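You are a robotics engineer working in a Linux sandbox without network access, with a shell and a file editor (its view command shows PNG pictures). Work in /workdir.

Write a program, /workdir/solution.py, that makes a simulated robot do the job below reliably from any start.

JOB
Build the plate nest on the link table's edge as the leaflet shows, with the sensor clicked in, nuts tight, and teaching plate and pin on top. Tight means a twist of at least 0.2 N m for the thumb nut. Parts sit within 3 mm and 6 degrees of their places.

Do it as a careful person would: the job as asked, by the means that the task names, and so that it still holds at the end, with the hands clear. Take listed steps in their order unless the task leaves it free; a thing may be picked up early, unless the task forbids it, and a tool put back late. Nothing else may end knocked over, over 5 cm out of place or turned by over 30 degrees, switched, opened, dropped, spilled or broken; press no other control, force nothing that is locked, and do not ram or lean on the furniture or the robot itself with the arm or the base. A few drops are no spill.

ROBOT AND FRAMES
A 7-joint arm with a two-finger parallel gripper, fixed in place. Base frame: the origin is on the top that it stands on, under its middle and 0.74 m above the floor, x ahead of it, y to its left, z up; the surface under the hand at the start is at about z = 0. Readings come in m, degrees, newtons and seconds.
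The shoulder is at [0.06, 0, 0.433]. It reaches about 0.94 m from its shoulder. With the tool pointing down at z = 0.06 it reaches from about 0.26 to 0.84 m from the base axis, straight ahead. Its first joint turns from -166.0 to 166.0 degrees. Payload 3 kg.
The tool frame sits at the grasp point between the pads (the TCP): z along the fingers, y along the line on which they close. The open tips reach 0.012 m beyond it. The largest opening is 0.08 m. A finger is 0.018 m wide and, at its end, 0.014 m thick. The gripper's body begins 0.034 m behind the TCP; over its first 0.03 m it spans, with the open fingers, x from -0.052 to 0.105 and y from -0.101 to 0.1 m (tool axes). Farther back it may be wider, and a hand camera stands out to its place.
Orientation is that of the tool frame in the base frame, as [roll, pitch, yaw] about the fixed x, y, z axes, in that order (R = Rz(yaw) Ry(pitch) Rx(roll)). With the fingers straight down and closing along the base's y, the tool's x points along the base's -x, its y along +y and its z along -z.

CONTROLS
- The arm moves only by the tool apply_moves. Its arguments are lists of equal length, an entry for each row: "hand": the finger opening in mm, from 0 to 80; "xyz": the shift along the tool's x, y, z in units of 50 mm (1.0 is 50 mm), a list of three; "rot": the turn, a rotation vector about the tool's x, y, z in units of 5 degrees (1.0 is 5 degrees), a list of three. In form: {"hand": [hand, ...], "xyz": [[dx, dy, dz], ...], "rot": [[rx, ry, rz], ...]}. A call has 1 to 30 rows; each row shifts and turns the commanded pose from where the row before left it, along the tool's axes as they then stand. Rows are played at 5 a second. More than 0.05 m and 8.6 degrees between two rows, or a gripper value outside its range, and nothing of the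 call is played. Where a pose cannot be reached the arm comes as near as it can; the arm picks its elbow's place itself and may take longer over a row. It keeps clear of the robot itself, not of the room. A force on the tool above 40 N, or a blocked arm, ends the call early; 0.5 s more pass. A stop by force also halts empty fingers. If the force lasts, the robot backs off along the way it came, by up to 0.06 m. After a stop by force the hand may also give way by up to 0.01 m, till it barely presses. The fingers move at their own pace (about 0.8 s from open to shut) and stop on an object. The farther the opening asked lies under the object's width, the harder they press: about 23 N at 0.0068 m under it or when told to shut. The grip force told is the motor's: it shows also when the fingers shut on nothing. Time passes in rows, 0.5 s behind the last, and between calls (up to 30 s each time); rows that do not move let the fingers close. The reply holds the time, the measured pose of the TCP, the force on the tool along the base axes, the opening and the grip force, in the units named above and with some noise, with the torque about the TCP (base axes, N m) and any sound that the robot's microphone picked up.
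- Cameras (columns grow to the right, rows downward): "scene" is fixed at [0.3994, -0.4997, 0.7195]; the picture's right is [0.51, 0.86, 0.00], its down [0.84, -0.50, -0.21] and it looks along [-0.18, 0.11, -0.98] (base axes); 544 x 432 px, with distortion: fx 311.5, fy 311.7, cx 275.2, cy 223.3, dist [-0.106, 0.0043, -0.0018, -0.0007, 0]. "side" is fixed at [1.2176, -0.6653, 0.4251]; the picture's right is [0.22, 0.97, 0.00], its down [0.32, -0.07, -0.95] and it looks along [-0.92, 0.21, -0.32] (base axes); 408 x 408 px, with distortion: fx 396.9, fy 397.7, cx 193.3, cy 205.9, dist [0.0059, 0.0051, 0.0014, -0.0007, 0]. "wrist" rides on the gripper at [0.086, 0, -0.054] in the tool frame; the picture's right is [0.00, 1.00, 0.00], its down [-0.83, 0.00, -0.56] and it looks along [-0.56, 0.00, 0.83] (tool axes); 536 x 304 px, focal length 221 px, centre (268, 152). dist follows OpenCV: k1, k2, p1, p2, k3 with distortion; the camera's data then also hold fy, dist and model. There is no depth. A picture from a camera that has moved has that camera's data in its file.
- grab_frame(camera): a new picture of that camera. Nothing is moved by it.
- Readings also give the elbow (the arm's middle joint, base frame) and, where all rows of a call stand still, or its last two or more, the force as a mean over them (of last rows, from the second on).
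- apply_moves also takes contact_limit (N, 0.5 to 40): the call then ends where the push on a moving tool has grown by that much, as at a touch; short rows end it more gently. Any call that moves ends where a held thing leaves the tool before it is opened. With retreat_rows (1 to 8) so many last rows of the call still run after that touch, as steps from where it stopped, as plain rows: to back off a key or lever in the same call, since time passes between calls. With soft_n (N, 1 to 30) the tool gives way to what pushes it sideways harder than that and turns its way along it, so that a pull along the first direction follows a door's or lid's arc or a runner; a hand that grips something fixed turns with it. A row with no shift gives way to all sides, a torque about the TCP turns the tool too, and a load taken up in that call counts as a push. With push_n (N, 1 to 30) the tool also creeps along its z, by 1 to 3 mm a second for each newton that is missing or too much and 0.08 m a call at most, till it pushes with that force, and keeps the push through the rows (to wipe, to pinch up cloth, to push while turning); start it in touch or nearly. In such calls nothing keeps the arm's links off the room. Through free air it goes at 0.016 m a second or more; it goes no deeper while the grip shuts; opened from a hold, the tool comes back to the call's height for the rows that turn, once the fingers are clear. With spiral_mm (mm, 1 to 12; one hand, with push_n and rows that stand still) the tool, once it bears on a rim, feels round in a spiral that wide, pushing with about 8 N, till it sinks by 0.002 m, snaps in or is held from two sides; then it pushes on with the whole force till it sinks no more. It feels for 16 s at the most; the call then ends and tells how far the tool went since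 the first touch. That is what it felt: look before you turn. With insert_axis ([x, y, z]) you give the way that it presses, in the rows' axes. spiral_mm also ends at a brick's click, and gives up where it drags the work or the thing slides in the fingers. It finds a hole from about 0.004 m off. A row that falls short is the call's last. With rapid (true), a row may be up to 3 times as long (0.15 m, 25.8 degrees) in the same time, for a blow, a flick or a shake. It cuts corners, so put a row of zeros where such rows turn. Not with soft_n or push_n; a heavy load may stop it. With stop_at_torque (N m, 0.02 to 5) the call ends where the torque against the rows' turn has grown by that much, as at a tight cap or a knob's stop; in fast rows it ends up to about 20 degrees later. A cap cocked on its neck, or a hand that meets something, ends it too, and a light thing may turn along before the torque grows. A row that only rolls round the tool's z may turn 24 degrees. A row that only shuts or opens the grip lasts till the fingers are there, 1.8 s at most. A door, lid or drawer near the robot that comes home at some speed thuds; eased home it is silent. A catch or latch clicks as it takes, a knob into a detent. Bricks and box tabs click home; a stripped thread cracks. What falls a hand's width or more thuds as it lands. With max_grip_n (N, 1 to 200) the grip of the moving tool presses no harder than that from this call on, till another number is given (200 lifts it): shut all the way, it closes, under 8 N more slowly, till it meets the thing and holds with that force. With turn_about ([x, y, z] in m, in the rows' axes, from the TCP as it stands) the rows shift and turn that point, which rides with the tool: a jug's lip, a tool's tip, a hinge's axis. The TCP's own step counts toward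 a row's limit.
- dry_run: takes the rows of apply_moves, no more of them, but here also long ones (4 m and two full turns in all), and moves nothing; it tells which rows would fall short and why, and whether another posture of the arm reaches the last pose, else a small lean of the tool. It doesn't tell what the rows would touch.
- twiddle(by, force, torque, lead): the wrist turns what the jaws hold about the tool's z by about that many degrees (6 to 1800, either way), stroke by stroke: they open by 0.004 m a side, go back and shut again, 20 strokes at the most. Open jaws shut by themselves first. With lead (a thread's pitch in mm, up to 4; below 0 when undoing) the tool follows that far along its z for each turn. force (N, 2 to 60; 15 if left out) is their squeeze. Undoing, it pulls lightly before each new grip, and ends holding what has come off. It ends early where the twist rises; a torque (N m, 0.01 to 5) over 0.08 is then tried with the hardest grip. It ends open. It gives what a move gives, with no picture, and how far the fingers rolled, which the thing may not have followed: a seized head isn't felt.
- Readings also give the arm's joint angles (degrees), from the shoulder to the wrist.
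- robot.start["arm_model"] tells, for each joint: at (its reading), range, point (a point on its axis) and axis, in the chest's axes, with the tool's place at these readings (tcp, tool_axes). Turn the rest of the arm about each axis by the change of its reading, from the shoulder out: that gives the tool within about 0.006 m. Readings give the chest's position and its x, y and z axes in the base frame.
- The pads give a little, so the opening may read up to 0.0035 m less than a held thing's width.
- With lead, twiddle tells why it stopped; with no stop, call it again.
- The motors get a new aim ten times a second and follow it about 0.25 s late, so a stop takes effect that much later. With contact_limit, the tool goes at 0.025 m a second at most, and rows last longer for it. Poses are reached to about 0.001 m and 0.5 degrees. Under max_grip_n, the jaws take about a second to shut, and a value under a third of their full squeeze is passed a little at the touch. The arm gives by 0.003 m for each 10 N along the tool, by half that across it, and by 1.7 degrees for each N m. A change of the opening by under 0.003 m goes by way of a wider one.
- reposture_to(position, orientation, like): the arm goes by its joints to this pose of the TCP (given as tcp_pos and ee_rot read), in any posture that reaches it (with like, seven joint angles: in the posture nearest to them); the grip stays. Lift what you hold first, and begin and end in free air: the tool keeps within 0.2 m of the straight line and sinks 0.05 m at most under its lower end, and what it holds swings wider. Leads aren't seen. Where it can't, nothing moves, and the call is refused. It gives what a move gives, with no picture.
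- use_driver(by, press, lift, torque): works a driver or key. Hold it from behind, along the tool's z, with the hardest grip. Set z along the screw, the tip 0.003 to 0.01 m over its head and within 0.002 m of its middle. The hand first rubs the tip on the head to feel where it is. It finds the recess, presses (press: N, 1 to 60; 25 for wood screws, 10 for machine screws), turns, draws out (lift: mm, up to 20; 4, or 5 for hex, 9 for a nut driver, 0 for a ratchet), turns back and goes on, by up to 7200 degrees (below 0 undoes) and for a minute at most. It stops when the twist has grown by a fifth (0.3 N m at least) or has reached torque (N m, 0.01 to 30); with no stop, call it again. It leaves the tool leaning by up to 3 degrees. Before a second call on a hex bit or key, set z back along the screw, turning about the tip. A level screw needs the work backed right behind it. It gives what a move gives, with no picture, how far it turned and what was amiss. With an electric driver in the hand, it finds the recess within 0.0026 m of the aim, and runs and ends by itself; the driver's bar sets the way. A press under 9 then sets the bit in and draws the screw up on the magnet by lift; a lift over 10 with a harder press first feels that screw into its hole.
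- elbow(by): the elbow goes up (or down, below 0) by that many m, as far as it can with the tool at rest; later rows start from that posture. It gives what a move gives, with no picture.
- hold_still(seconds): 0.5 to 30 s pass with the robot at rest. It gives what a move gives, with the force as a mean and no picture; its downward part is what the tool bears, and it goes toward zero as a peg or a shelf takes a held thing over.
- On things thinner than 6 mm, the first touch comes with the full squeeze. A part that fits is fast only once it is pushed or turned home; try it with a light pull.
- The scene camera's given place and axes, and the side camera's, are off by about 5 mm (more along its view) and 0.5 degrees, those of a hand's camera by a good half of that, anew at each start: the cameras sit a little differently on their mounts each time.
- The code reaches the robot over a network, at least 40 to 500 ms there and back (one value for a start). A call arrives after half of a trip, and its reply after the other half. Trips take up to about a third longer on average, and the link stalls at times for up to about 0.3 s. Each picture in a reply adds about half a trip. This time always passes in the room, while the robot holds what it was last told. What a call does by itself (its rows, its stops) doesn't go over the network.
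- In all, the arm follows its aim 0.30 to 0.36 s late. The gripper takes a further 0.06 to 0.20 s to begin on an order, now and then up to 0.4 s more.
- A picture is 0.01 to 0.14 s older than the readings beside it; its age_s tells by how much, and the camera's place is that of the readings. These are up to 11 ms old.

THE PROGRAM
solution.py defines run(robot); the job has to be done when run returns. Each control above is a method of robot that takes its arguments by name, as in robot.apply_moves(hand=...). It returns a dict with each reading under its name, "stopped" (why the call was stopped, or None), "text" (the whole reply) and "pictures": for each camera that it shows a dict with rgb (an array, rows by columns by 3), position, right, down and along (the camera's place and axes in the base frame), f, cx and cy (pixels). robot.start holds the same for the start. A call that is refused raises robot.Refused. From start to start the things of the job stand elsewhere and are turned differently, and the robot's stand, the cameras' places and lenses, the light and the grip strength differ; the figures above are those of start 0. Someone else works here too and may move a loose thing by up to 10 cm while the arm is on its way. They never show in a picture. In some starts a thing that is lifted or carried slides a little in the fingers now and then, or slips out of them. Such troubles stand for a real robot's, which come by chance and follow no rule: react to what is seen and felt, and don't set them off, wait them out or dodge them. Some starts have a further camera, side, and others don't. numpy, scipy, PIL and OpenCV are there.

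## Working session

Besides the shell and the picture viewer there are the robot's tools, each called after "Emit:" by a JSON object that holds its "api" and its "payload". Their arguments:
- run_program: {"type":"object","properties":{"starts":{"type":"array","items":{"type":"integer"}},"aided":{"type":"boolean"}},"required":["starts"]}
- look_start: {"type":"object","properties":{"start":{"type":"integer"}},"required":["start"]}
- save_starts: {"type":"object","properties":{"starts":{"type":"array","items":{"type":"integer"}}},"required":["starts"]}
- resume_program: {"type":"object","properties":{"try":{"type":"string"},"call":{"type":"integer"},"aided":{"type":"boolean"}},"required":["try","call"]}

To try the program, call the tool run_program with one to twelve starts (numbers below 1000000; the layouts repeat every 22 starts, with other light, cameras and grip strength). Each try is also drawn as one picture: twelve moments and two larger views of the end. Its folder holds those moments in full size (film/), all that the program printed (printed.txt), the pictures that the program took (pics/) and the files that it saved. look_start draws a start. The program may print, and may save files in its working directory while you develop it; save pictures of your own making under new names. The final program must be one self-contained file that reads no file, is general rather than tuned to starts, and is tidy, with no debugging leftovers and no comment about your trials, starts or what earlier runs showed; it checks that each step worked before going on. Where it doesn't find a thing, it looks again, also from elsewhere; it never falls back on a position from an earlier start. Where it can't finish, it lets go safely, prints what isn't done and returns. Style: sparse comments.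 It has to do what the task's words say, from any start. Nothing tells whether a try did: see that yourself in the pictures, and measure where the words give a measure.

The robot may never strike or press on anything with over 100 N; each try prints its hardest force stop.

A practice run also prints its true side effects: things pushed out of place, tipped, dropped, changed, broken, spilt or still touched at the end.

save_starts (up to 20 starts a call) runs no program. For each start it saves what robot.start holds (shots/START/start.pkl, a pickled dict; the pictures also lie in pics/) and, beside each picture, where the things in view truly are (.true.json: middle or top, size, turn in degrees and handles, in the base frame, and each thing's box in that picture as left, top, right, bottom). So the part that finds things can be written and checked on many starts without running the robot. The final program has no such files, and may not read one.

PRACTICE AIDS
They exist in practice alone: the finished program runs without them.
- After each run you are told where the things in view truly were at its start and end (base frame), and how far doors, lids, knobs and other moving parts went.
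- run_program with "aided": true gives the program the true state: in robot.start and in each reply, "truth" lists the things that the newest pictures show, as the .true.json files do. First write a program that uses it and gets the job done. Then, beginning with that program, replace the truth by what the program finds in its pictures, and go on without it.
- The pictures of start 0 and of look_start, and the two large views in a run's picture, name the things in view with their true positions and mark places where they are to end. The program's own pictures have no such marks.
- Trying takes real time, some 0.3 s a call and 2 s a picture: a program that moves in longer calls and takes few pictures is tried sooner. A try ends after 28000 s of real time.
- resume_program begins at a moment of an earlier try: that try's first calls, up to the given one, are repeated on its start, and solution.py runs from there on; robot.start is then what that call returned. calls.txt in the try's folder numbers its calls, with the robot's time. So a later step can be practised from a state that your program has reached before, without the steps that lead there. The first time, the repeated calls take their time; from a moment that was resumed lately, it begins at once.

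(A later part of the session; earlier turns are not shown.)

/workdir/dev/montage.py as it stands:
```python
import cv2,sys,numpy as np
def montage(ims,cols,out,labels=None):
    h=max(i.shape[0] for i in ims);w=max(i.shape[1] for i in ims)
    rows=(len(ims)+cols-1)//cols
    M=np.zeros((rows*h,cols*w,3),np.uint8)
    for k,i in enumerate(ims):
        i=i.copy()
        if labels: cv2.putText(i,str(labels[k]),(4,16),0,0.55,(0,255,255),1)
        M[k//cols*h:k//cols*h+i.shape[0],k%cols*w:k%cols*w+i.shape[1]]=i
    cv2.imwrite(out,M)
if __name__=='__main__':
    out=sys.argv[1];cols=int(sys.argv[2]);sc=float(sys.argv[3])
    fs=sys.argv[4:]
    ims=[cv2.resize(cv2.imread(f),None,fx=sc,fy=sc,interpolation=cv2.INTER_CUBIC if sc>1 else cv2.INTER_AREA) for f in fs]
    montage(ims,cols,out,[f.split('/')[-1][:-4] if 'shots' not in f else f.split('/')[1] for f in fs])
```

```bash
cd /workdir && cat src/i_build.py; cat dev/load.py dev/rec.py dev/resume.py dev/data.py
```

```text
# ---------------------------------------------------------------- building

PITCH, TIGHT = 1 * MM / (2 * np.pi), 0.3


class Builder(Explorer):
    def __init__(self, robot):
        super().__init__(robot)
        self.named = {part.name: part for part in self.scene.parts}
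        self.last_seen, self.tight = {}, set()

    def seat(self, part):
        """The thing that a part goes onto, and the part's place in that thing's frame."""
        rank = [other for other in self.scene.parts if other.kind == part.kind].index(part)
        if part.kind == 'guide':
            i, j = CORNERS[rank]
            return self.named['deck'], shift(i * GUIDE_X * MM, j * GUIDE_Y * MM, -2 * MM) @ turn(z=np.arctan2(j, i) - 45 * DEG)
        if part.kind == 'nut':
            return self.scene.link, shift(SIDES[rank] * STUD_X * MM, 0, (DECK_Z if part in self.tight else THREAD_Z) * MM)
        if part.kind == 'plate':
            return self.named['deck'], shift(z=31.2 * MM)
        if part.kind == 'pin':
            return self.named['plate'], shift(z=11.7 * MM)
        return self.scene.link, shift(z={'sensor': LINK_Z, 'spacer': BRACKET_Z, 'deck': DECK_Z - 10}[part.kind] * MM)

    def goal(self, part):
        base, local = self.seat(part)
        return (base.pose if base.seated or base is self.scene.link else self.goal(base)) @ local

    def planner(self, part, *absent):
        return Planner(self.scene, self.arm.model, part, self.scene.known(part, *absent))

    def planner_in_turn(self, part):
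        """A planner that also sees the parts before this one in their places."""
        earlier = self.scene.parts[:self.scene.parts.index(part)]
        things = self.scene.known(part) + [other.at(self.goal(other)) for other in earlier if not other.seated]
        return Planner(self.scene, self.arm.model, part, things)

    def lose(self, part, reason):
        self.last_seen[part], part.pose, part.seated = part.centre, None, False
        raise Trouble(f'the {part} {reason}')

    def find(self, part):
        if not self.survey([part], self.last_seen.get(part, self.scene.link.centre), 0.12, fallen=True):
            raise Hopeless(f'the {part} is nowhere to be seen')

    def look_again(self, part):
        """Corrects the places of a part and of its loose neighbours by a new picture; tells how far the part was off."""
        self.views = []
        views, before = [self.look()], part.pose
        for thing in [t for t in self.scene.known() if t in self.scene.parts and not t.seated]:
            others = self.scene.known(thing)
            if thing is part or (distance(thing.pose, before) < 0.15 and views[0].shows(apply(thing.pose, thing.spots), others).mean() > 0.8):
                fit = search(thing, [thing.pose], disc(8 * MM, 2 * MM), 2 * MM, views, others)
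                if thing is part:
                    note('hover', part, fit, ((fit.pose - before)[:3, 3] / MM).round(1))
                if fit.likely and (thing is part or fit.edge > 0.35):
                    thing.pose = fit.pose
                elif thing is part:
                    self.lose(part, 'is not where it was')
        return part.pose @ inverse(before)

    def take(self, part, grasp):
        arm, width = self.arm, HOLDS[part.kind].width
        self.travel(grasp.tool @ grasp.approach[0], grasp.opening)
        planned, grasp.tool = grasp.tool, self.look_again(part) @ grasp.tool
        if distance(planned, grasp.tool) > 5 * MM or self.planner(part).taking(grasp) == np.inf:
            raise Replan
        self.move([grasp.tool @ grasp.approach[1], grasp.tool, grasp.tool], grasp.opening, contact_limit=6)
        self.look()
        fit = polish(part, part.pose, self.views, self.scene.known(part), leeway_of(2, 2, 0.6, 0.01, 0.01, 3))
        note('at', part, fit, ((fit.pose - part.pose)[:3, 3] / MM).round(1))
        if not fit.likely:
            self.lose(part, 'is not between the fingers')
        self.move([arm.aim] * 2, 0)
        note('gap', round(arm.gap, 1), arm.reading['finger_force'])
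        if abs(arm.gap - width + 0.5) > 3.5:
            self.move([arm.aim], max(grasp.opening, arm.gap + 3))
            self.lose(part, 'was missed')
        part.grip = inverse(arm.pose) @ fit.pose
        skew = rotvec(grasp.grip @ inverse(part.grip))[2]
        part.grip = turn(z=skew) @ part.grip
        part.grip[1, 3] = grasp.grip[1, 3]
        self.held, self.views, part.seated = part, [], False
        out = shift(*grasp.exit) @ raised(arm.aim, 2 * MM)
        self.move([raised(arm.aim, 2 * MM), out, raised(out, 0.05)], step=0.02)

    def check_grip(self, view):
        """Finds how the held part sits in the fingers; it may have slid."""
        part, tool, others = self.held, self.arm.pose, self.scene.known(self.held)
        if self.arm.gap < HOLDS[part.kind].width - 6:
            raise Trouble(f'the {part} has left the fingers')
        firm = polish(part, part.pose, [view], others, leeway_of(1, 1, 0.3, 1, 1, 1.5))
        steps = np.arange(-12, 13, 2) * MM
        loose = search(part, [tool @ turn(y=a * DEG) @ part.grip for a in range(-24, 25, 4)], grid(steps, [0], steps) @ tool[:3, :3].T,
                       2 * MM, [view], others, leeway_of(4, 0.7, 4, 1, 5, 1.5), tool[:3, :3])
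        fit = loose if loose.edge > 1.12 * firm.edge + 0.02 else firm
        note('grip', 'SLID' * (fit is loose), firm, (twist_of(inverse(tool) @ firm.pose, part.grip, part)), f'loose e{loose.edge:.2f}', twist_of(inverse(tool) @ loose.pose, part.grip, part))
        part.pose, part.grip = fit.pose, inverse(tool) @ fit.pose
        return fit

    def let_go(self, part):
        arm = self.arm
        self.held, self.views = None, []
        part.pose = arm.pose @ part.grip
        self.move([arm.aim], HOLDS[part.kind].width + 8)
        self.move([raised(arm.aim, 2 * MM), backed(raised(arm.aim, 2 * MM), 0.055)], step=0.02)

    def set_down(self, part, goal):
        self.travel(raised(goal @ inverse(part.grip), 0.03))
        self.check_grip(self.look())
        tool = goal @ inverse(part.grip)
        self.move([raised(tool, 0.02), raised(tool, 8 * MM)], contact_limit=5)
        self.arm.play([raised(tool, -4 * MM)], step=1.5 * MM, contact_limit=2.5)
        note('down', ((self.arm.pose - tool)[:3, 3] / MM).round(1))
        if self.arm.pose[2, 3] > tool[2, 3] + 4 * MM or self.arm.gap < HOLDS[part.kind].width - 6:
            raise Trouble(f'the {part} did not come down on the table')
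        self.let_go(part)
        part.pose = goal

    def line_up(self, part, goal):
        """Brings the held part just over its seat, as one picture of both shows them; gives the tool's pose when it is in."""
        base, entry = self.seat(part)[0], HOLDS[part.kind].entry * MM
        self.travel(raised(goal @ inverse(part.grip), entry + 0.02))
        for _ in range(3):
            view, expected = self.look(), goal @ inverse(part.grip)
            self.check_grip(view)
            seen = polish(base, base.pose, [view], self.scene.known(base), leeway_of(1.2, 1.2, 1, 0.2, 0.2, 1))
            tool = seen.pose @ inverse(base.pose) @ goal @ inverse(part.grip)
            note('base', base, seen, ((seen.pose - base.pose)[:3, 3] / MM).round(1))
            if distance(tool, expected) < 2.5 * MM and angle_between(tool, expected) < 3 * DEG:
                break
            if self.planner(part).leaving(part.grip, goal, entry) == np.inf:
                raise Trouble(f'the {part} sits awry in the fingers')
            self.move([raised(tool, entry + 0.012)] * 3, contact_limit=6)
        self.move([raised(tool, entry + 6 * MM), raised(tool, entry + 2.5 * MM)], step=6 * MM)
        return tool

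    def insert(self, part, goal):
        arm, tool = self.arm, self.line_up(part, goal)
        arm.sounds = []
        for _ in range(4):
            before = arm.pose[2, 3]
            arm.press(7 if part.kind == 'nut' else 11, spiral_mm=4)
            short = arm.pose[2, 3] - tool[2, 3]
            note('press', ((arm.pose - tool)[:3, 3] / MM).round(1), arm.sounds)
            if arm.gap < HOLDS[part.kind].width - 6:
                raise Trouble(f'the {part} has left the fingers')
            if short < 2.2 * MM or before - arm.pose[2, 3] < 1.5 * MM:
                break
        if short > 3 * MM:
            raise Trouble(f'the {part} does not go in')
        if part.kind == 'sensor' and not self.clicked():
            raise Trouble('the sensor does not click in')
        self.let_go(part)
        part.pose = self.goal(part)
        self.check_seat(part, [self.look()])

    def clicked(self):
        """Whether the sensor was heard to snap in, or else holds against a light pull."""
        arm = self.arm
        if 'snap' not in arm.sounds[-1:]:
            arm.press(22)
            arm.play([raised(arm.aim, 1.5 * MM)] * 3)
        if 'snap' in arm.sounds[-1:]:
            return True
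        holds = not arm.play([raised(arm.aim, 5 * MM)], step=0.5 * MM, contact_limit=2.5)
        arm.press(11)
        return holds or 'snap' in arm.sounds[-1:]

    def check_seat(self, part, views):
        others, goal = self.scene.known(part), self.goal(part)
        moves = grid([0], [0], np.arange(-6, HOLDS[part.kind].entry + 5, 1.5) * MM)
        fit = search(part, [goal], moves, 1.5 * MM, views, others, leeway_of(0.7, 0.7, 3, 1.5, 1.5, 2))
        note('seat', part, fit, ((fit.pose - goal)[:3, 3] / MM).round(1), round(angle_between(fit.pose, goal) / DEG, 1))
        if fit.edge < 0.14:
            self.lose(part, 'is not in its place')
        part.seated = distance(fit.pose, goal) < 2.5 * MM and angle_between(fit.pose, goal) < 4.5 * DEG
        if not part.seated:
            part.pose = fit.pose
            raise Trouble(f'the {part} is not right down in its place')
        part.pose = goal

    def tighten(self, nut):
        """Spins a nut down its stud in strokes, slowly for the last turn, then step by step up to the torque."""
        arm, link = self.arm, self.scene.link
        seat = link.pose @ shift(*self.seat(nut)[1][:2, 3], DECK_Z * MM)
        yaw, stroke = self.planner(nut).stroke(seat)
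        if stroke < 40 * DEG:
            raise Hopeless('there is no room to turn the nuts')
        left = max(nut.pose[2, 3] - seat[2, 3], 0)

        def tool(angle):
            return tool_pose(seat[:3, 3] + (NUT_GRIP + max(left, 0)) * UP, yaw - angle)

        self.travel(raised(tool(0), 0.035), NUT_OPEN + 4)
        self.move([tool(0)] * 2, contact_limit=6)
        angle, stalls = 0.0, 0
        while left > -4 * MM and stalls < 30:
            if angle > stroke - 5 * DEG:
                self.move([arm.aim], NUT_OPEN)
                self.move([tool(angle)])
                arm.roll(-angle, 0, 23 * DEG)
                angle = 0.0
            if arm.opening:
                self.move([arm.aim], 0)
                if abs(arm.gap - HOLDS['nut'].width) > 4:
                    self.move([arm.aim], NUT_OPEN)
                    self.lose(nut, 'is not on its stud')
            before = arm.aim
            if stalls:
                step = 4 * DEG
                arm.roll(step, 0, 2.5 * DEG)
            else:
                fast = left > 1 * MM
                step = min(stroke - angle, (left - 0.9 * MM) / PITCH if fast else 140 * DEG)
                if not arm.roll(step, PITCH * step, (23 if fast else 5) * DEG, stop_at_torque=0.12):
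                    step, stalls = (rotvec(inverse(before) @ arm.aim)[2] + 0.3) % (2 * np.pi) - 0.3, -3
            angle, left, torque = angle + step, left - PITCH * step, arm.reading['wrist_torque'][2]
            note('turn', round(step / DEG), f'left {left / MM:.1f}', torque, ((arm.pose - tool(angle))[:3, 3] / MM).round(1), arm.reading['ft_force'], arm.reading.get('heard', ''))
            nut.pose = raised(seat, max(left, 0))
            if torque >= TIGHT or (stalls > 14 and torque > 0.24):
                break
            stalls = stalls + 1 if stalls < 0 or torque > 0.09 else 0
        self.move([arm.aim], NUT_OPEN + 4)
        self.move([raised(arm.aim, 0.05)], step=0.02)
        self.views = []
        self.tight.add(nut)
        try:
            self.check_seat(nut, [self.look()])
            if torque < 0.24:
                raise Trouble(f'the {nut} does not get tight')
        except Trouble:
            self.tight.remove(nut)
            nut.seated = nut.pose is not None
            raise

    def slide(self, part, tool, way):
        """Draws a part along the table under a fingertip."""
        arm = self.arm
        self.travel(backed(tool, HOVER), 30)
        planned, tool = tool, self.look_again(part) @ tool
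        if distance(planned, tool) > 4 * MM:
            raise Replan
        self.move([arm.aim], 0)
        self.move([raised(tool, 0.02), raised(tool, 6 * MM)], contact_limit=5)
        arm.play([raised(tool, -4 * MM)], step=1.5 * MM, contact_limit=3)
        start = arm.pose
        arm.press(8, way * min(1, 0.1 / np.linalg.norm(way)))
        note('slid', ((start - tool)[:3, 3] / MM).round(1), ((arm.pose - start)[:3, 3] / MM).round(1), (way / MM).round())
        part.pose, self.views = shift(*(arm.pose - start)[:2, 3]) @ part.pose, []
        self.move([raised(arm.aim, 0.01), backed(raised(arm.aim, 0.01), HOVER)])
        self.move([arm.aim], 50)
        self.look_again(part)

    def bring_out(self, part, limit=14.0):
        """Moves a part to where it will be easy to take; False if there is no way to."""
        now, later, seat = self.planner(part), self.planner_in_turn(part), self.goal(part)
        plan = now.to_stopover(part.pose, later, seat, limit)
        slide = now.slide(part.pose, later, seat) if plan.cost > 8 else None
        note('OUT', part, round(plan.cost, 1), plan.grasp and plan.grasp.family, slide and slide[1])
        if slide:
            self.slide(part, *slide)
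        elif plan.grasp:
            self.take(part, plan.grasp)
            self.set_down(part, plan.goal)
        return bool(slide or plan.grasp)

    def clear_way(self):
        """Parts that the nest would box in are moved out before it is built."""
        for part in self.scene.parts[2:]:
            if not part.seated and part.pose is not None and distance(part.pose, self.scene.link.pose) < 0.16:
                if not self.planner_in_turn(part).to_seat(part.pose, self.goal(part), 6).grasp:
                    self.bring_out(part)

    def advance(self, part):
        """One step towards having the part in its place."""
        if part.seated:
            return self.tighten(part)
        if part.pose is None:
            self.find(part)
        seat = self.goal(part)
        plan = self.planner(part).to_seat(part.pose, seat)
        note('PLAN', part, round(plan.cost, 1), plan.grasp and plan.grasp.family)
        if plan.cost > 7 and self.bring_out(part, min(plan.cost - 2.5, 14)):
            return None
        if plan.grasp:
            self.take(part, plan.grasp)
            return self.insert(part, plan.goal)
        loose = [t for t in self.scene.known(part) if t in self.scene.parts and not t.seated]
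        for other in sorted(loose, key=lambda t: distance(t.pose, part.pose))[:3]:
            if self.planner(part, other).to_seat(part.pose, seat).grasp and self.bring_out(other):
                return None
        return self.lose(part, 'cannot be reached')

    def back_off(self):
        """Gets the hand, and what it still holds, into free space."""
        arm, part = self.arm, self.held
        if part:
            part.pose = arm.pose @ part.grip
            if arm.gap < HOLDS[part.kind].width - 6:
                self.held, self.views, self.last_seen[part], part.pose = None, [], part.centre, None
        for _ in range(4):
            if self.room().margin(arm.pose, arm.gap, self.held) > 13 * MM:
                break
            arm.play([raised(arm.aim, 0.025) if self.held else backed(arm.aim, 0.025)], step=0.0125)

    def put_away(self):
        """Sets the held part down in the open."""
        part = self.held
        planner = self.planner(part)
        for rest in part.rests:
            for stop in planner.stopovers(self.arm.pose[:3, 3], rest):
                cost, goal = planner.best_leaving(part.grip, stop, 0)
                if cost < 7:
                    return self.set_down(part, goal)
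        raise Hopeless(f'there is no place to set the {part} down')

    def deliver(self, again):
        """After a trouble with a part still in hand: to its seat once more if its turn has come, else onto the table."""
        part = self.held
        self.check_grip(self.look())
        cost, goal = self.planner(part).best_leaving(part.grip, self.goal(part), HOLDS[part.kind].entry * MM)
        if again and part is self.undone()[0] and cost < 7:
            self.insert(part, goal)
        else:
            self.put_away()

    def undone(self):
        return [part for part in self.scene.parts if not part.seated or (part.kind == 'nut' and part not in self.tight)]

    def build(self):
        self.explore()
        self.work(False)

    def work(self, cleared):
        tries = collections.Counter()
        while self.undone():
            part = self.undone()[0]
            tries[part] += 1
            if tries[part] > 14:
                raise Hopeless(f'the {part} could not be fitted')
            checkpoint(self)
            try:
                if self.held:
                    self.deliver(tries[part] % 3)
                elif not cleared:
                    self.clear_way()
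                    cleared = True
                else:
                    self.advance(part)
            except Replan:
                continue
            except Trouble as trouble:
                print(f'Trying again: {trouble}.')
                note('TROUBLE', trouble)
                self.back_off()

    def withdraw(self):
        if self.held:
            self.back_off()
        if self.held:
            self.put_away()
        self.back_off()
        self.arm.play([raised(self.arm.aim, 0.06)], 80)


def run(robot):
    builder = Builder(robot)
    try:
        builder.build()
    except (Hopeless, Trouble) as reason:
        print(f'Stopping: {reason}.')
    builder.withdraw()
    undone = builder.undone()
    print('Not done: ' + ', '.join(map(str, undone)) if undone else 'The plate nest is built.')
import glob,os,sys
os.environ['OPENBLAS_NUM_THREADS']='1'
def source(): return ''.join(open(f).read() for f in sorted(glob.glob('/workdir/src/[a-z]_*.py')))
if __name__=='__main__':
    s=source()
    for f in sys.argv[1:]: s+='\n\n'+open(f).read()
    open('/workdir/solution.py','w').write(s)
else:
    for f in sorted(glob.glob('/workdir/src/[a-z]_*.py')): exec(compile(open(f).read(),f,'exec'),globals())
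import pickle,time,traceback,glob,os
LOG=open('notes.txt','w');LOUD=False
T0=[time.time(),None]
def note(*a):
    r=T0[1]
    print(f'[{len(r.log)}]' if r else '',*a,flush=True,file=LOG)
    if LOUD: print(f'[{len(r.log)}]' if r else '',*a,flush=True)
def twist_of(a,b,part):
    return ((apply(a,part.shape.centre)-apply(b,part.shape.centre))/MM).round(1).tolist()+(rotvec(a@inverse(b))/DEG).round(1).tolist()
def checkpoint(b):
    s=b.scene
    pickle.dump(dict(things={t.name:(t.pose,t.grip,t.seated) for t in [s.link,s.leaflet,s.holder]+s.parts},table=s.table,lens=b.lens.__dict__,
      held=b.held and b.held.name,tight=[t.name for t in b.tight],last={t.name:p for t,p in b.last_seen.items()},opening=b.arm.opening),open(f'state{len(T0[1].log)}.pkl','wb'))
class Recorder:
    def __init__(s,robot): s.robot,s.start,s.Refused,s.log=robot,robot.start,robot.Refused,[]
    def __getattr__(s,name):
        def call(**kw):
            t=time.process_time()
            try: r=getattr(s.robot,name)(**kw)
            except s.Refused as e:
                s.log.append((name,kw,str(e),t));note('REFUSED',name,str(e)[:200]);raise
            s.log.append((name,kw,r,t))
            if r.get('stopped'): note('STOP',name,str(r['stopped'])[:140])
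            return r
        return call
_run=run
def run(robot):
    r=Recorder(robot);T0[1]=r
    try: _run(r)
    except Exception: traceback.print_exc(file=__import__('sys').stdout)
    finally:
        pickle.dump(dict(start=r.start,log=r.log),open('log.pkl','wb'));print('cpu',round(time.process_time()),'real',round(time.time()-T0[0]),'calls',len(r.log))
def resumed(robot,run,state):
    old=pickle.load(open(f'/workdir/runs/{run}/log.pkl','rb'))['start'];now=robot.start
    robot.start=old;b=Builder(robot);b.arm.take(now,rebase=True)
    st=pickle.load(open(f'/workdir/runs/{run}/state{state}.pkl','rb'));s=b.scene
    for t in [s.link,s.leaflet,s.holder]+s.parts:
        t.pose,t.grip,t.seated=st['things'][t.name]
        if t.name==st['held']: b.held=t
    s.table=st['table'];b.lens.__dict__.update(st['lens']);b.arm.opening=st['opening']
    b.tight={b.named[n] for n in st.get('tight',[])};b.last_seen={b.named[n]:p for n,p in st.get('last',{}).items()}
    return b
import pickle,glob,numpy as np
from truth import layout
from load import *
KIND={'corner guide':'guide','height spacer':'spacer','nest deck':'deck','plate sensor':'sensor','teaching pin':'pin','teaching plate':'plate','thumb nut':'nut','parts holder':'holder','leaflet':'leaflet'}
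def true_poses(s):
    out=[]
    for t in layout(s):
        if t['name'] not in KIND: print(t);continue
        out.append((KIND[t['name']],shift(t['centre'][0],t['centre'][1],0)@turn(z=t['yaw']*DEG),t))
    return out
def surveys():
    return {int(f.split('start')[1].split('/')[0]):pickle.load(open(f,'rb')) for f in sorted(glob.glob('/workdir/runs/008_start*/log.pkl'))}
def logged(run):
    """[(index, picture, pose, gap)] of a try"""
    L=pickle.load(open(f'/workdir/runs/{run}/log.pkl','rb'));last=L['start'];out=[]
    for i,(n,kw,r,t) in enumerate(L['log']):
        if isinstance(r,str): continue
        if n=='grab_frame': out.append((i+1,r['pictures'][kw['camera']],reading_pose(last),last['finger_gap']/MM))
        elif 'tcp_pos' in r: last=r
    return L,out
def mount_of(run):
    import re
    m=re.search(r'mount \[(.*?)\] \[(.*?)\]',open(f'/workdir/runs/{run}/printed.txt').read())
    return np.r_[np.array(m[1].split(),float)*MM,np.array(m[2].split(),float)*DEG]
import re
np.set_printoptions(suppress=True,linewidth=200)
_LOG={}
def view_of(run,call):
    """a View of a logged picture, with the run's calibration"""
    if run not in _LOG:
        L,P=logged(run);lens=Lens()
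        m=re.search(r'mount \[(.*?)\] \[(.*?)\]',open(f'/workdir/runs/{run}/notes.txt').read())
        if m: lens.mount=np.r_[np.array(m[1].split(),float)*MM,np.array(m[2].split(),float)*DEG]
        for i,p,t,g in P[:6]: View(p,lens,t,g)
        _LOG[run]=({i:(p,t,g) for i,p,t,g in P},lens)
    P,lens=_LOG[run];p,t,g=P[call]
    return View(p,lens,t,g)
def state_of(run,call):
    n=max(k for k in [int(f.split('state')[1][:-4]) for f in glob.glob(f'/workdir/runs/{run}/state*.pkl')] if k<=call)
    st=pickle.load(open(f'/workdir/runs/{run}/state{n}.pkl','rb'));s=Scene()
    for t in [s.link,s.leaflet,s.holder]+s.parts: t.pose,t.grip,t.seated=st['things'][t.name]
    s.table=st['table'];return s
```

```bash
cd /workdir && grep -n -E "OUT|slid|STOP|PLAN deck|hover deck" runs/017_start0/notes.txt | head -50; cat dev/calls.py; cat dev/t4.py; cat dev/scenes.py
```

```text
20:[17] OUT first nut 4.1 (0, 20, -3) None
24:[26] STOP reposture_to the held thing left the tool; the commanded pose is now the measured one
32:[40] STOP apply_moves stopped in row 4: it sank and bears again, or is held from two sides; the commanded pose is now the measured one
43:[57] STOP apply_moves stopped in row 4: it sank and bears again, or is held from two sides; the commanded pose is now the measured one
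46:[60] PLAN deck inf None
47:[60] OUT deck inf None [-0.05   -0.1875  0.    ]
48:[64] hover deck e0.71 c0.78 px1120 at [  34.4 -192.2   -0. ] up1.00 [ 0.6  0.3 -0. ]
49:[67] STOP apply_moves stopped in row 7: the force on the tool changed by as much as was asked; the commanded pose now lies on the row's line, as far along as the 
50:[68] STOP apply_moves stopped in row 7: the force on the tool passed its limit at 40 N (the readings are from after the stop); the commanded pose is now the measu
51:[68] slid [ 0.3 -0.1  0.7] [-1.6 -3.9  0. ] [ -50. -188.    0.]
52:[71] hover deck e0.72 c0.79 px1137 at [  34.4 -192.6   -0. ] up1.00 [ 1.5  3.5 -0. ]
53:[71] PLAN deck inf None
54:[71] OUT deck inf None [-0.05   -0.1875  0.    ]
55:[74] hover deck e0.69 c0.78 px1124 at [  34.3 -192.9   -0. ] up1.00 [-0.1 -0.3 -0. ]
56:[77] STOP apply_moves stopped in row 6: the force on the tool changed by as much as was asked; the commanded pose now lies on the row's line, as far along as the 
57:[78] STOP apply_moves stopped in row 8: the force on the tool passed its limit at 40 N (the readings are from after the stop); the commanded pose is now the measu
58:[78] slid [-0.8 -0.1  0.7] [-0.8 -5.4 -0.2] [ -50. -188.    0.]
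59:[81] hover deck e0.71 c0.79 px1137 at [  33.6 -194.2   -0. ] up1.00 [ 0.  4. -0.]
60:[81] PLAN deck inf None
61:[81] OUT deck inf None [-0.05   -0.1875  0.    ]
62:[84] hover deck e0.72 c0.72 px1329 at [  33.7 -194.    -0. ] up1.00 [ 0.1  0.2 -0. ]
63:[87] STOP apply_moves stopped in row 6: the force on the tool changed by as much as was asked; the commanded pose now lies on the row's line, as far along as the 
64:[88] STOP apply_moves stopped in row 7: the force on the tool passed its limit at 40 N (the readings are from after the stop); the commanded pose is now the measu
65:[88] slid [0.5 0.  0.6] [-0.3 -2.5 -0.1] [ -50. -188.    0.]
66:[91] hover deck e0.74 c0.74 px1276 at [  33.3 -195.    -0. ] up1.00 [-0.1  1.5 -0. ]
67:[91] PLAN deck inf None
68:[91] OUT deck inf None [-0.05   -0.1875  0.    ]
69:[94] hover deck e0.72 c0.73 px1325 at [  33.3 -195.1   -0. ] up1.00 [ 0.1 -0.  -0. ]
70:[97] STOP apply_moves stopped in row 6: the force on the tool changed by as much as was asked; the commanded pose now lies on the row's line, as far along as the 
71:[98] STOP apply_moves stopped in row 7: the force on the tool passed its limit at 40 N (the readings are from after the stop); the commanded pose is now the measu
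72:[98] slid [0.2 0.1 0.6] [-0.6 -3.7  0.4] [ -50. -188.    0.]
73:[101] hover deck e0.76 c0.73 px1279 at [  31.4 -195.3   -0. ] up1.00 [-1.4  3.5 -0. ]
74:[101] PLAN deck inf None
75:[101] OUT deck inf None [-0.05   -0.1875  0.    ]
76:[104] hover deck e0.73 c0.73 px1338 at [  31.1 -195.5   -0. ] up1.00 [-0.3 -0.2 -0. ]
77:[107] STOP apply_moves stopped in row 6: the force on the tool changed by as much as was asked; the commanded pose now lies on the row's line, as far along as the 
78:[108] STOP apply_moves stopped in row 24: the force on the tool passed its limit at 40 N (the readings are from after the stop); the commanded pose is now the meas
79:[108] slid [0.2 0.1 0.6] [-17.4 -68.7   0.1] [ -50. -188.    0.]
80:[111] hover deck e0.14 c0.62 px1251 at [  17.7 -258.5   -0. ] up1.00 [ 4.   5.7 -0. ]
81:[111] PLAN deck 1.2 (180, -5, 0)
82:[114] hover deck e0.19 c0.78 px1585 at [  17.5 -250.9   -0. ] up1.00 [-0.3  7.6 -0. ]
83:[114] PLAN deck 2.1 (180, -5, 0)
84:[116] hover deck e0.74 c0.81 px1602 at [  16.4 -245.5   -0. ] up1.00 [-1.   5.5 -0. ]
85:[116] PLAN deck 3.4 (180, -5, 0)
86:[118] hover deck e0.75 c0.83 px1609 at [  16.3 -245.2   -0. ] up1.00 [-0.2  0.3 -0. ]
91:[128] STOP apply_moves stopped in row 4: it sank and bears again, or is held from two sides; the commanded pose is now the measured one
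102:[147] STOP apply_moves stopped in row 4: it sank and bears again, or is held from two sides; the commanded pose is now the measured one
115:[197] STOP apply_moves stopped in row 3: the torque grew by the amount asked; the commanded pose is now the measured one
119:[200] STOP apply_moves stopped in row 2: the torque grew by the amount asked; the commanded pose is now the measured one
123:[203] STOP apply_moves stopped in row 2: the torque grew by the amount asked; the commanded pose is now the measured one
from data import *
import sys
np.set_printoptions(suppress=True,linewidth=200)
L=pickle.load(open(f'/workdir/runs/{sys.argv[1]}/log.pkl','rb'))['log']
for a in sys.argv[2:]:
  lo,hi=(a.split('-')*2)[:2]
  for i in range(int(lo),int(hi)+1):
    n,kw,r,t=L[i-1]
    if n=='grab_frame' or isinstance(r,str): print(i,n,r if isinstance(r,str) else '');continue
    T=reading_pose(r)
    print(i,n[:6],len(kw.get('hand',[])),{k:v for k,v in kw.items() if k not in('hand','xyz','rot','position','orientation','like','insert_axis')},f"t{r['time']:.1f}",(T[:3,3]/MM).round(1),'z',T[:3,2].round(2),'F',r['ft_force'],'T',r['wrist_torque'],'gap',round(r['finger_gap']/MM,1),r.get('heard',''),(r['stopped'] or '')[:60])
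from scenes import *
import builtins
builtins.note=lambda *a:None
class Dry(Builder):
    def __init__(s,sc,K):
        s.scene=sc;s.named={p.name:p for p in sc.parts};s.last_seen={};s.tight=set();s.held=None;s.out=[]
        s.arm=type('A',(),dict(model=K))()
    def take(s,part,g):
        s.g=g;R=s.planner(part).room
        if not R.lifts(g.tool@g.approach[0],.34,g.opening,None): s.out.append(part.kind+' NOLIFT')
    def insert(s,part,goal):
        c=s.g.effort+s.planner(part).leaving(s.g.grip,goal,HOLDS[part.kind].entry*MM)
        if c>4: s.out.append(f'{part.kind} {c:.1f}{s.g.family[1:]}')
        part.pose=s.goal(part);part.seated=True
    def set_down(s,part,goal): s.out.append(f'{part.kind} VIA {s.g.effort:.1f}{s.g.family[1:]}');part.pose=goal
    def slide(s,part,tool,way): s.out.append(f'{part.kind} SLIDE {(way[:2]/MM).round()} lean {lean(tool):.0f}');part.pose=shift(*way*min(1,.1/np.linalg.norm(way)))@part.pose
    def tighten(s,nut):
        s.tight.add(nut);nut.pose=s.goal(nut);y,k=s.planner(nut).stroke(nut.pose)
        if k<269*DEG: s.out.append(f'stroke {k/DEG:.0f}')
    def lose(s,part,r): s.out.append(part.name.upper()+' NONE');part.pose=s.goal(part);part.seated=True
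for n in map(int,sys.argv[1:]):
    sc,K=scene_of(n);b=Dry(sc,K);t0=time.time();b.clear_way();b.out.append('|')
    for i in range(30):
        if b.undone(): b.advance(b.undone()[0])
    print(n,f'{time.time()-t0:.0f}s','; '.join(b.out),flush=True)
import sys,time;sys.path.insert(0,'dev')
from data import *
def scene_of(s):
    d=sorted(glob.glob(f'/workdir/runs/01[012]_start{s}'))[-1];po=pickle.load(open(d+'/poses.pkl','rb'))
    L,P=logged(d.split('/')[-1]);st=L['start'];sc=Scene()
    f=f'/tmp/table{s}.npy'
    if os.path.exists(f): sc.table=np.load(f)
    else:
        lens=Lens();sc.add_table(View(st['pictures']['scene'],Lens(),reading_pose(st),80,True))
        for i,p,t,g in P: sc.add_table(View(p,lens,t,g))
        np.save(f,sc.table)
    for t in [sc.link,sc.leaflet,sc.holder]+sc.parts: t.pose=po.get(t.name)
    TP=[]
    for k,T,t in true_poses(s):
        if not any(k==kk and distance(T,TT)<.01 for kk,TT,_ in TP): TP.append((k,T,t))
    for p in sorted(sc.parts,key=lambda p:p.pose is None):
        c=[x for x in TP if x[0]==p.kind]
        if not c: continue
        x=min(c,key=lambda x:distance(x[1],p.pose) if p.pose is not None else 0);TP=[y for y in TP if y is not x];p.pose=x[1]
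        if x[2]['tilt']: p.pose=np.load('/workdir/dev/l14.npy')
    return sc,Kinematics(st)
def seats(sc):
    L=sc.link.pose;S={}
    g=iter(zip(CORNERS,(90,0,-90,180)));n=iter(SIDES)
    for p in sc.parts:
        if p.kind=='guide': (i,j),a=next(g);T=shift(i*GUIDE_X*MM,j*GUIDE_Y*MM,67.8*MM)@turn(z=a*DEG)
        elif p.kind=='nut': T=shift(next(n)*30*MM,0,79.8*MM)
        else: T=shift(z={'sensor':43.8,'spacer':51.8,'deck':69.8,'plate':100.2,'pin':111.9}[p.kind]*MM)
        S[p]=L@T
    return S
```

```bash
cd /workdir && export PYTHONPATH=dev && python3 dev/calls.py 017_start0 65-70 106-109; python3 - <<'E'
import pickle
L=pickle.load(open('/workdir/runs/017_start0/log.pkl','rb'))['log']
for i in (68,108):
    n,kw,r,t=L[i-1];print(kw['xyz'][:6],kw['insert_axis']);print(r['text']);print(r['joint angles'])
print(L[66][2]['joint angles'])
E
python3 dev/crop.py 3 017_start0:64:34,-192,5:110 017_start0:71:34,-192,5:110 017_start0:111:20,-240,5:110; cat dev/crop.py
```

```text
[[0.0, 0.0, 0.0], [0.0, 0.0, 0.0], [0.0, 0.0, 0.0], [0.0, 0.0, 0.0], [0.07554522337890371, -0.02106752891732716, -0.015782219424058327], [0.07554522337890371, -0.02106752891732716, -0.015782219424058327]] [0.20449605184179032, 1.1102230246251565e-16, 0.9788673887616851]
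time: 174.7
tcp_pos: [-0.0215, -0.2229, 0.024]
ee_rot: [180.0, 11.7, -120.2]
ft_force: [0.0, 0.1, 0.0]
wrist_torque: [0.04, -0.01, 0.0]
finger_gap: 0.0023
finger_force: 0.2
joint angles: [-114.8, 38.0, 2.9, 163.9, 1.1, -10.2, -173.2]
elbow: [-0.0444, -0.2384, 0.6321]
joints allow a turn about the tool's z of: [360.0, -190.0]
chest position: [0.0, -0.0, 0.4328]
chest axes: [[1.0, 0.0, 0.0], [0.0, 1.0, 0.0], [0.0, 0.0, 1.0]]
stops so far: 1, the hardest at 40 N
stopped in row 7: the force on the tool passed its limit at 40 N (the readings are from after the stop); the commanded pose is now the measured one
[-114.8, 38.0, 2.9, 163.9, 1.1, -10.2, -173.2]
[[0.0, 0.0, 0.0], [0.0, 0.0, 0.0], [0.0, 0.0, 0.0], [0.0, 0.0, 0.0], [0.07790382425035966, 0.006847651414503675, -0.01685538006912106], [0.07790382425035966, 0.006847651414503675, -0.01685538006912106]] [0.21132479645538868, 0.0017059116855774048, 0.9774144055969353]
time: 261.8
tcp_pos: [-0.0428, -0.29, 0.024]
ee_rot: [180.0, 12.0, -100.0]
ft_force: [-3.7, 3.3, 15.1]
wrist_torque: [-0.01, 0.28, 0.01]
finger_gap: 0.0046
finger_force: 1.6
joint angles: [-109.3, 36.8, -3.3, 153.5, -19.2, 1.6, -172.9]
elbow: [-0.0309, -0.2397, 0.6369]
joints allow a turn about the tool's z of: [360.0, -70.0]
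chest position: [0.0, -0.0, 0.4328]
chest axes: [[1.0, 0.0, 0.0], [0.0, 1.0, 0.0], [0.0, 0.0, 1.0]]
stops so far: 5, the hardest at 40 N
stopped in row 24: the force on the tool passed its limit at 40 N (the readings are from after the stop); the commanded pose is now the measured one
[-109.3, 36.8, -3.3, 153.5, -19.2, 1.6, -172.9]
[-114.9, 38.2, 2.9, 164.5, 1.3, -11.0, -173.5]
from data import *
from montage import montage
import sys
# run:call:x,y,z(mm)[:half]
ims=[];lab=[];C={}
for a in sys.argv[2:]:
    f=a.split(':');run=f[0]
    if run not in C: C[run]=logged(run)[1]
    i,p,t,g=[x for x in C[run] if x[0]==int(f[1])][0]
    S=Sight(p,Lens().camera(t),t,g);h=int(f[3]) if len(f)>3 else 50
    c=S.project(np.array([[float(v) for v in f[2].split(',')]])*MM)[0]
    lo=np.clip((c-h).astype(int),0,S.size-2*h);im=p['rgb'][lo[1]:lo[1]+2*h,lo[0]:lo[0]+2*h,::-1]
    ims.append(cv2.resize(im,(320,320),interpolation=cv2.INTER_CUBIC));lab.append(run.split('_')[1]+':'+f[1])
montage(ims,int(sys.argv[1]),'view/m.png',lab)Traceback (most recent call last):
  File "/workdir/dev/calls.py", line 1, in <module>
    from data import *
  File "/workdir/dev/data.py", line 3, in <module>
    from load import *
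  File "/workdir/dev/load.py", line 9, in <module>
    for f in sorted(glob.glob('/workdir/src/[a-z]_*.py')): exec(compile(open(f).read(),f,'exec'),globals())
                                                           ~~~~^^^^^^^^^^^^^^^^^^^^^^^^^^^^^^^^^^^^^^^^^^^^
  File "/workdir/src/a_geom.py", line 8, in <module>
    import cv2
ModuleNotFoundError: No module named 'cv2'
Traceback (most recent call last):
  File "/workdir/dev/crop.py", line 1, in <module>
    from data import *
  File "/workdir/dev/data.py", line 3, in <module>
    from load import *
  File "/workdir/dev/load.py", line 9, in <module>
    for f in sorted(glob.glob('/workdir/src/[a-z]_*.py')): exec(compile(open(f).read(),f,'exec'),globals())
                                                           ~~~~^^^^^^^^^^^^^^^^^^^^^^^^^^^^^^^^^^^^^^^^^^^^
  File "/workdir/src/a_geom.py", line 8, in <module>
    import cv2
ModuleNotFoundError: No module named 'cv2'
```

```bash
cd /workdir && echo $PYTHONPATH; python3 dev/calls.py 017_start0 65-70 106-109; python3 dev/crop.py 3 017_start0:64:34,-192,5:110 017_start0:71:34,-192,5:110 017_start0:111:20,-240,5:110; python3 - <<'E'
import pickle
L=pickle.load(open('/workdir/runs/017_start0/log.pkl','rb'))['log']
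for i,(n,kw,r,t) in enumerate(L):
    if 'push_n' in kw and 'spiral_mm' not in kw: print(i+1,r['finger_gap'],r['ft_force'])
for s in (9,3,19):
  L=pickle.load(open(f'/workdir/runs/017_start{s}/log.pkl','rb'))['log']
  for i,(n,kw,r,t) in enumerate(L):
    if 'push_n' in kw and 'spiral_mm' not in kw: print(s,i+1,r['finger_gap'],r['ft_force'],r['ee_rot'],r['stopped'])
E
```

```text
65 apply_ 1 {} t166.8 [ -27.3 -231.1   86.8] z [ 0.1   0.18 -0.98] F [-0.5, -0.3, -0.5] T [-0.02, 0.03, 0.0] gap 0.0  
66 apply_ 3 {'contact_limit': 5} t170.2 [ -21.1 -219.    29.3] z [ 0.1   0.18 -0.98] F [-0.8, 0.1, -0.1] T [-0.01, -0.02, 0.0] gap 0.0  
67 apply_ 7 {'contact_limit': 3} t172.5 [ -19.9 -219.    24. ] z [ 0.1   0.18 -0.98] F [1.2, -1.2, 1.1] T [-0.01, 0.0, -0.01] gap 0.0  stopped in row 7: the force on the tool changed by as much a
68 apply_ 29 {'push_n': 8} t174.7 [ -21.5 -222.9   24. ] z [ 0.1   0.18 -0.98] F [0.0, 0.1, 0.0] T [0.04, -0.01, 0.0] gap 2.3  stopped in row 7: the force on the tool passed its limit at 
69 apply_ 3 {} t176.4 [ -29.2 -233.8   99.1] z [ 0.1   0.18 -0.98] F [0.8, -0.5, -0.1] T [0.02, -0.03, 0.03] gap 0.1  
70 apply_ 1 {} t178.2 [ -29.3 -234.    99.1] z [ 0.1   0.18 -0.98] F [0.7, -0.3, -0.5] T [0.0, 0.01, -0.01] gap 49.5  
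106 apply_ 3 {'contact_limit': 5} t254.3 [ -25.2 -221.2   28.6] z [ 0.04  0.21 -0.98] F [-0.6, -0.1, 1.0] T [0.0, 0.0, -0.01] gap 0.0  
107 apply_ 7 {'contact_limit': 3} t256.4 [ -25.4 -221.3   23.9] z [ 0.04  0.21 -0.98] F [0.3, -0.3, 0.6] T [-0.02, 0.02, 0.02] gap 0.0  stopped in row 6: the force on the tool changed by as much a
108 apply_ 29 {'push_n': 8} t261.8 [ -42.8 -290.    24. ] z [ 0.04  0.2  -0.98] F [-3.7, 3.3, 15.1] T [-0.01, 0.28, 0.01] gap 4.6  stopped in row 24: the force on the tool passed its limit at
109 apply_ 3 {} t263.4 [ -44.1 -304.3   95.7] z [ 0.04  0.2  -0.98] F [0.2, 0.6, -0.6] T [0.01, 0.0, 0.01] gap 0.2  
68 0.0023 [0.0, 0.1, 0.0]
78 0.0001 [-0.7, -0.3, 0.9]
88 0.001 [-0.5, 0.5, 0.2]
98 0.0081 [-0.1, 0.7, 1.7]
108 0.0046 [-3.7, 3.3, 15.1]
9 43 0.0 [2.3, -0.6, 7.8] [-179.9, 24.3, 179.9] None
```

View /workdir/view/m.png

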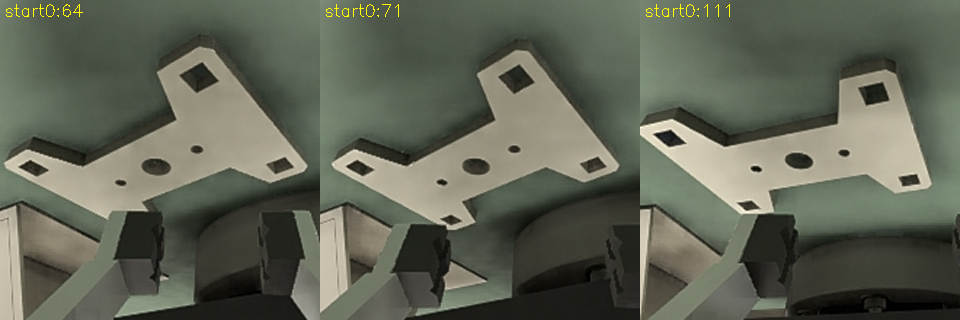

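```bash
cd /workdir && (python3 dev/t4.py 0 1 2 3 4 5 6 7 8 9 10 > /tmp/t4a.txt 2>&1 &  python3 dev/t4.py 11 12 13 14 15 16 17 18 19 20 21 > /tmp/t4b.txt 2>&1; wait); cat /tmp/t4a.txt /tmp/t4b.txt; cat dev/topdown.py
```

```text
0 26s nut VIA 3.8(20, -3); |; deck SLIDE [ -62. -188.] lean 12
1 64s guide VIA 3.2(-10, 11); |; sensor 5.7(30, 0)
2 40s |
3 17s guide VIA 1.4(20, 0); |; guide 5.3(-30, 11)
4 24s |; spacer SLIDE [ 38. -50.] lean 0; spacer 4.4(0, -30)
5 37s |; nut 4.3(30, 0)
6 55s |; spacer 4.5(-20, 30)
7 32s pin VIA 2.1(5, -3); |
8 21s |
9 54s |; spacer SLIDE [-112.    0.] lean 24; deck 4.8(10, -20)
10 36s nut VIA 2.8(0, 3); |
11 49s guide VIA 0.9(5, 0); |; nut 8.1(5, 3)
12 25s guide VIA 2.4(10, -4); |
13 55s |
14 34s nut VIA 2.4(20, 0); |; deck SLIDE [-50.  88.] lean 12; deck 4.7(-20, 10); THIRD BLACK GUIDE NONE
15 36s guide VIA 3.1(10, -8); |
16 49s nut VIA 1.8(20, 0); |
17 33s |; guide 5.6(20, -11); plate 5.0(30, 0)
18 47s |; deck SLIDE [-12. 100.] lean 0
19 24s |
20 56s guide VIA 3.6(20, -11); |; deck SLIDE [ 100. -125.] lean 0; deck SLIDE [  62. -138.] lean 0
21 19s guide VIA 1.9(10, -4); |
from scenes import *
from montage import montage
COL={'red':(0,0,230),'orange':(0,140,255),'yellow':(0,220,230),'blue':(230,90,0),'white':(225,225,225),'black':(50,50,50),'steel':(160,160,160)}
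def topdown(sc,c,half=.2,n=400,extra=()):
    im=np.full((n,n,3),(120,150,120),'u1');k=n/2/half
    px=lambda p:np.c_[n/2+k*(p[:,0]-c[0]),n/2-k*(p[:,1]-c[1])].round().astype('i4')
    S=[(apply(t.pose,s.reshape(-1,3)),COL[t.colour]) for t in sc.known() for s in t.bulk.solids]
    for p,col in sorted(S,key=lambda a:a[0][:,2].min()):
        h=cv2.convexHull(px(p))
        if p[:,2].min()>.025 and np.ptp(p[:,:2],axis=0).max()>.1: cv2.polylines(im,[h],True,(255,0,255),1)
        else: cv2.fillConvexPoly(im,h,col);cv2.polylines(im,[h],True,(0,0,0),1)
    cv2.polylines(im,[px(sc.table)],True,(0,255,0),1)
    for r in (.2,.26,.77,.84): cv2.circle(im,tuple(px(np.array([[.06,0]]))[0].tolist()),int(r*k),(255,255,0),1)
    for sh,T in extra:
        for s in sh.solids: cv2.polylines(im,[cv2.convexHull(px(apply(T,s.reshape(-1,3))))],True,(0,255,255),1)
    return im
if __name__=='__main__':
    ims=[];lab=[]
    for a in sys.argv[1:]:
        s,kind=a.split(':');sc,K=scene_of(int(s));S=seats(sc)
        p=[p for p in sc.parts if p.name.replace(' ','').startswith(kind)][0]
        for q in sc.parts:
            if q is p: break
            q.pose=S[q]
        ims.append(topdown(sc,p.centre));lab.append(a)
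    montage(ims,4,'view/top.png',lab)
```

```bash
cd /workdir && python3 dev/topdown.py 0:deck 14:deck 18:deck 20:deck 4:spacer 9:spacer 14:third 11:first
```

```text
(no output)
```

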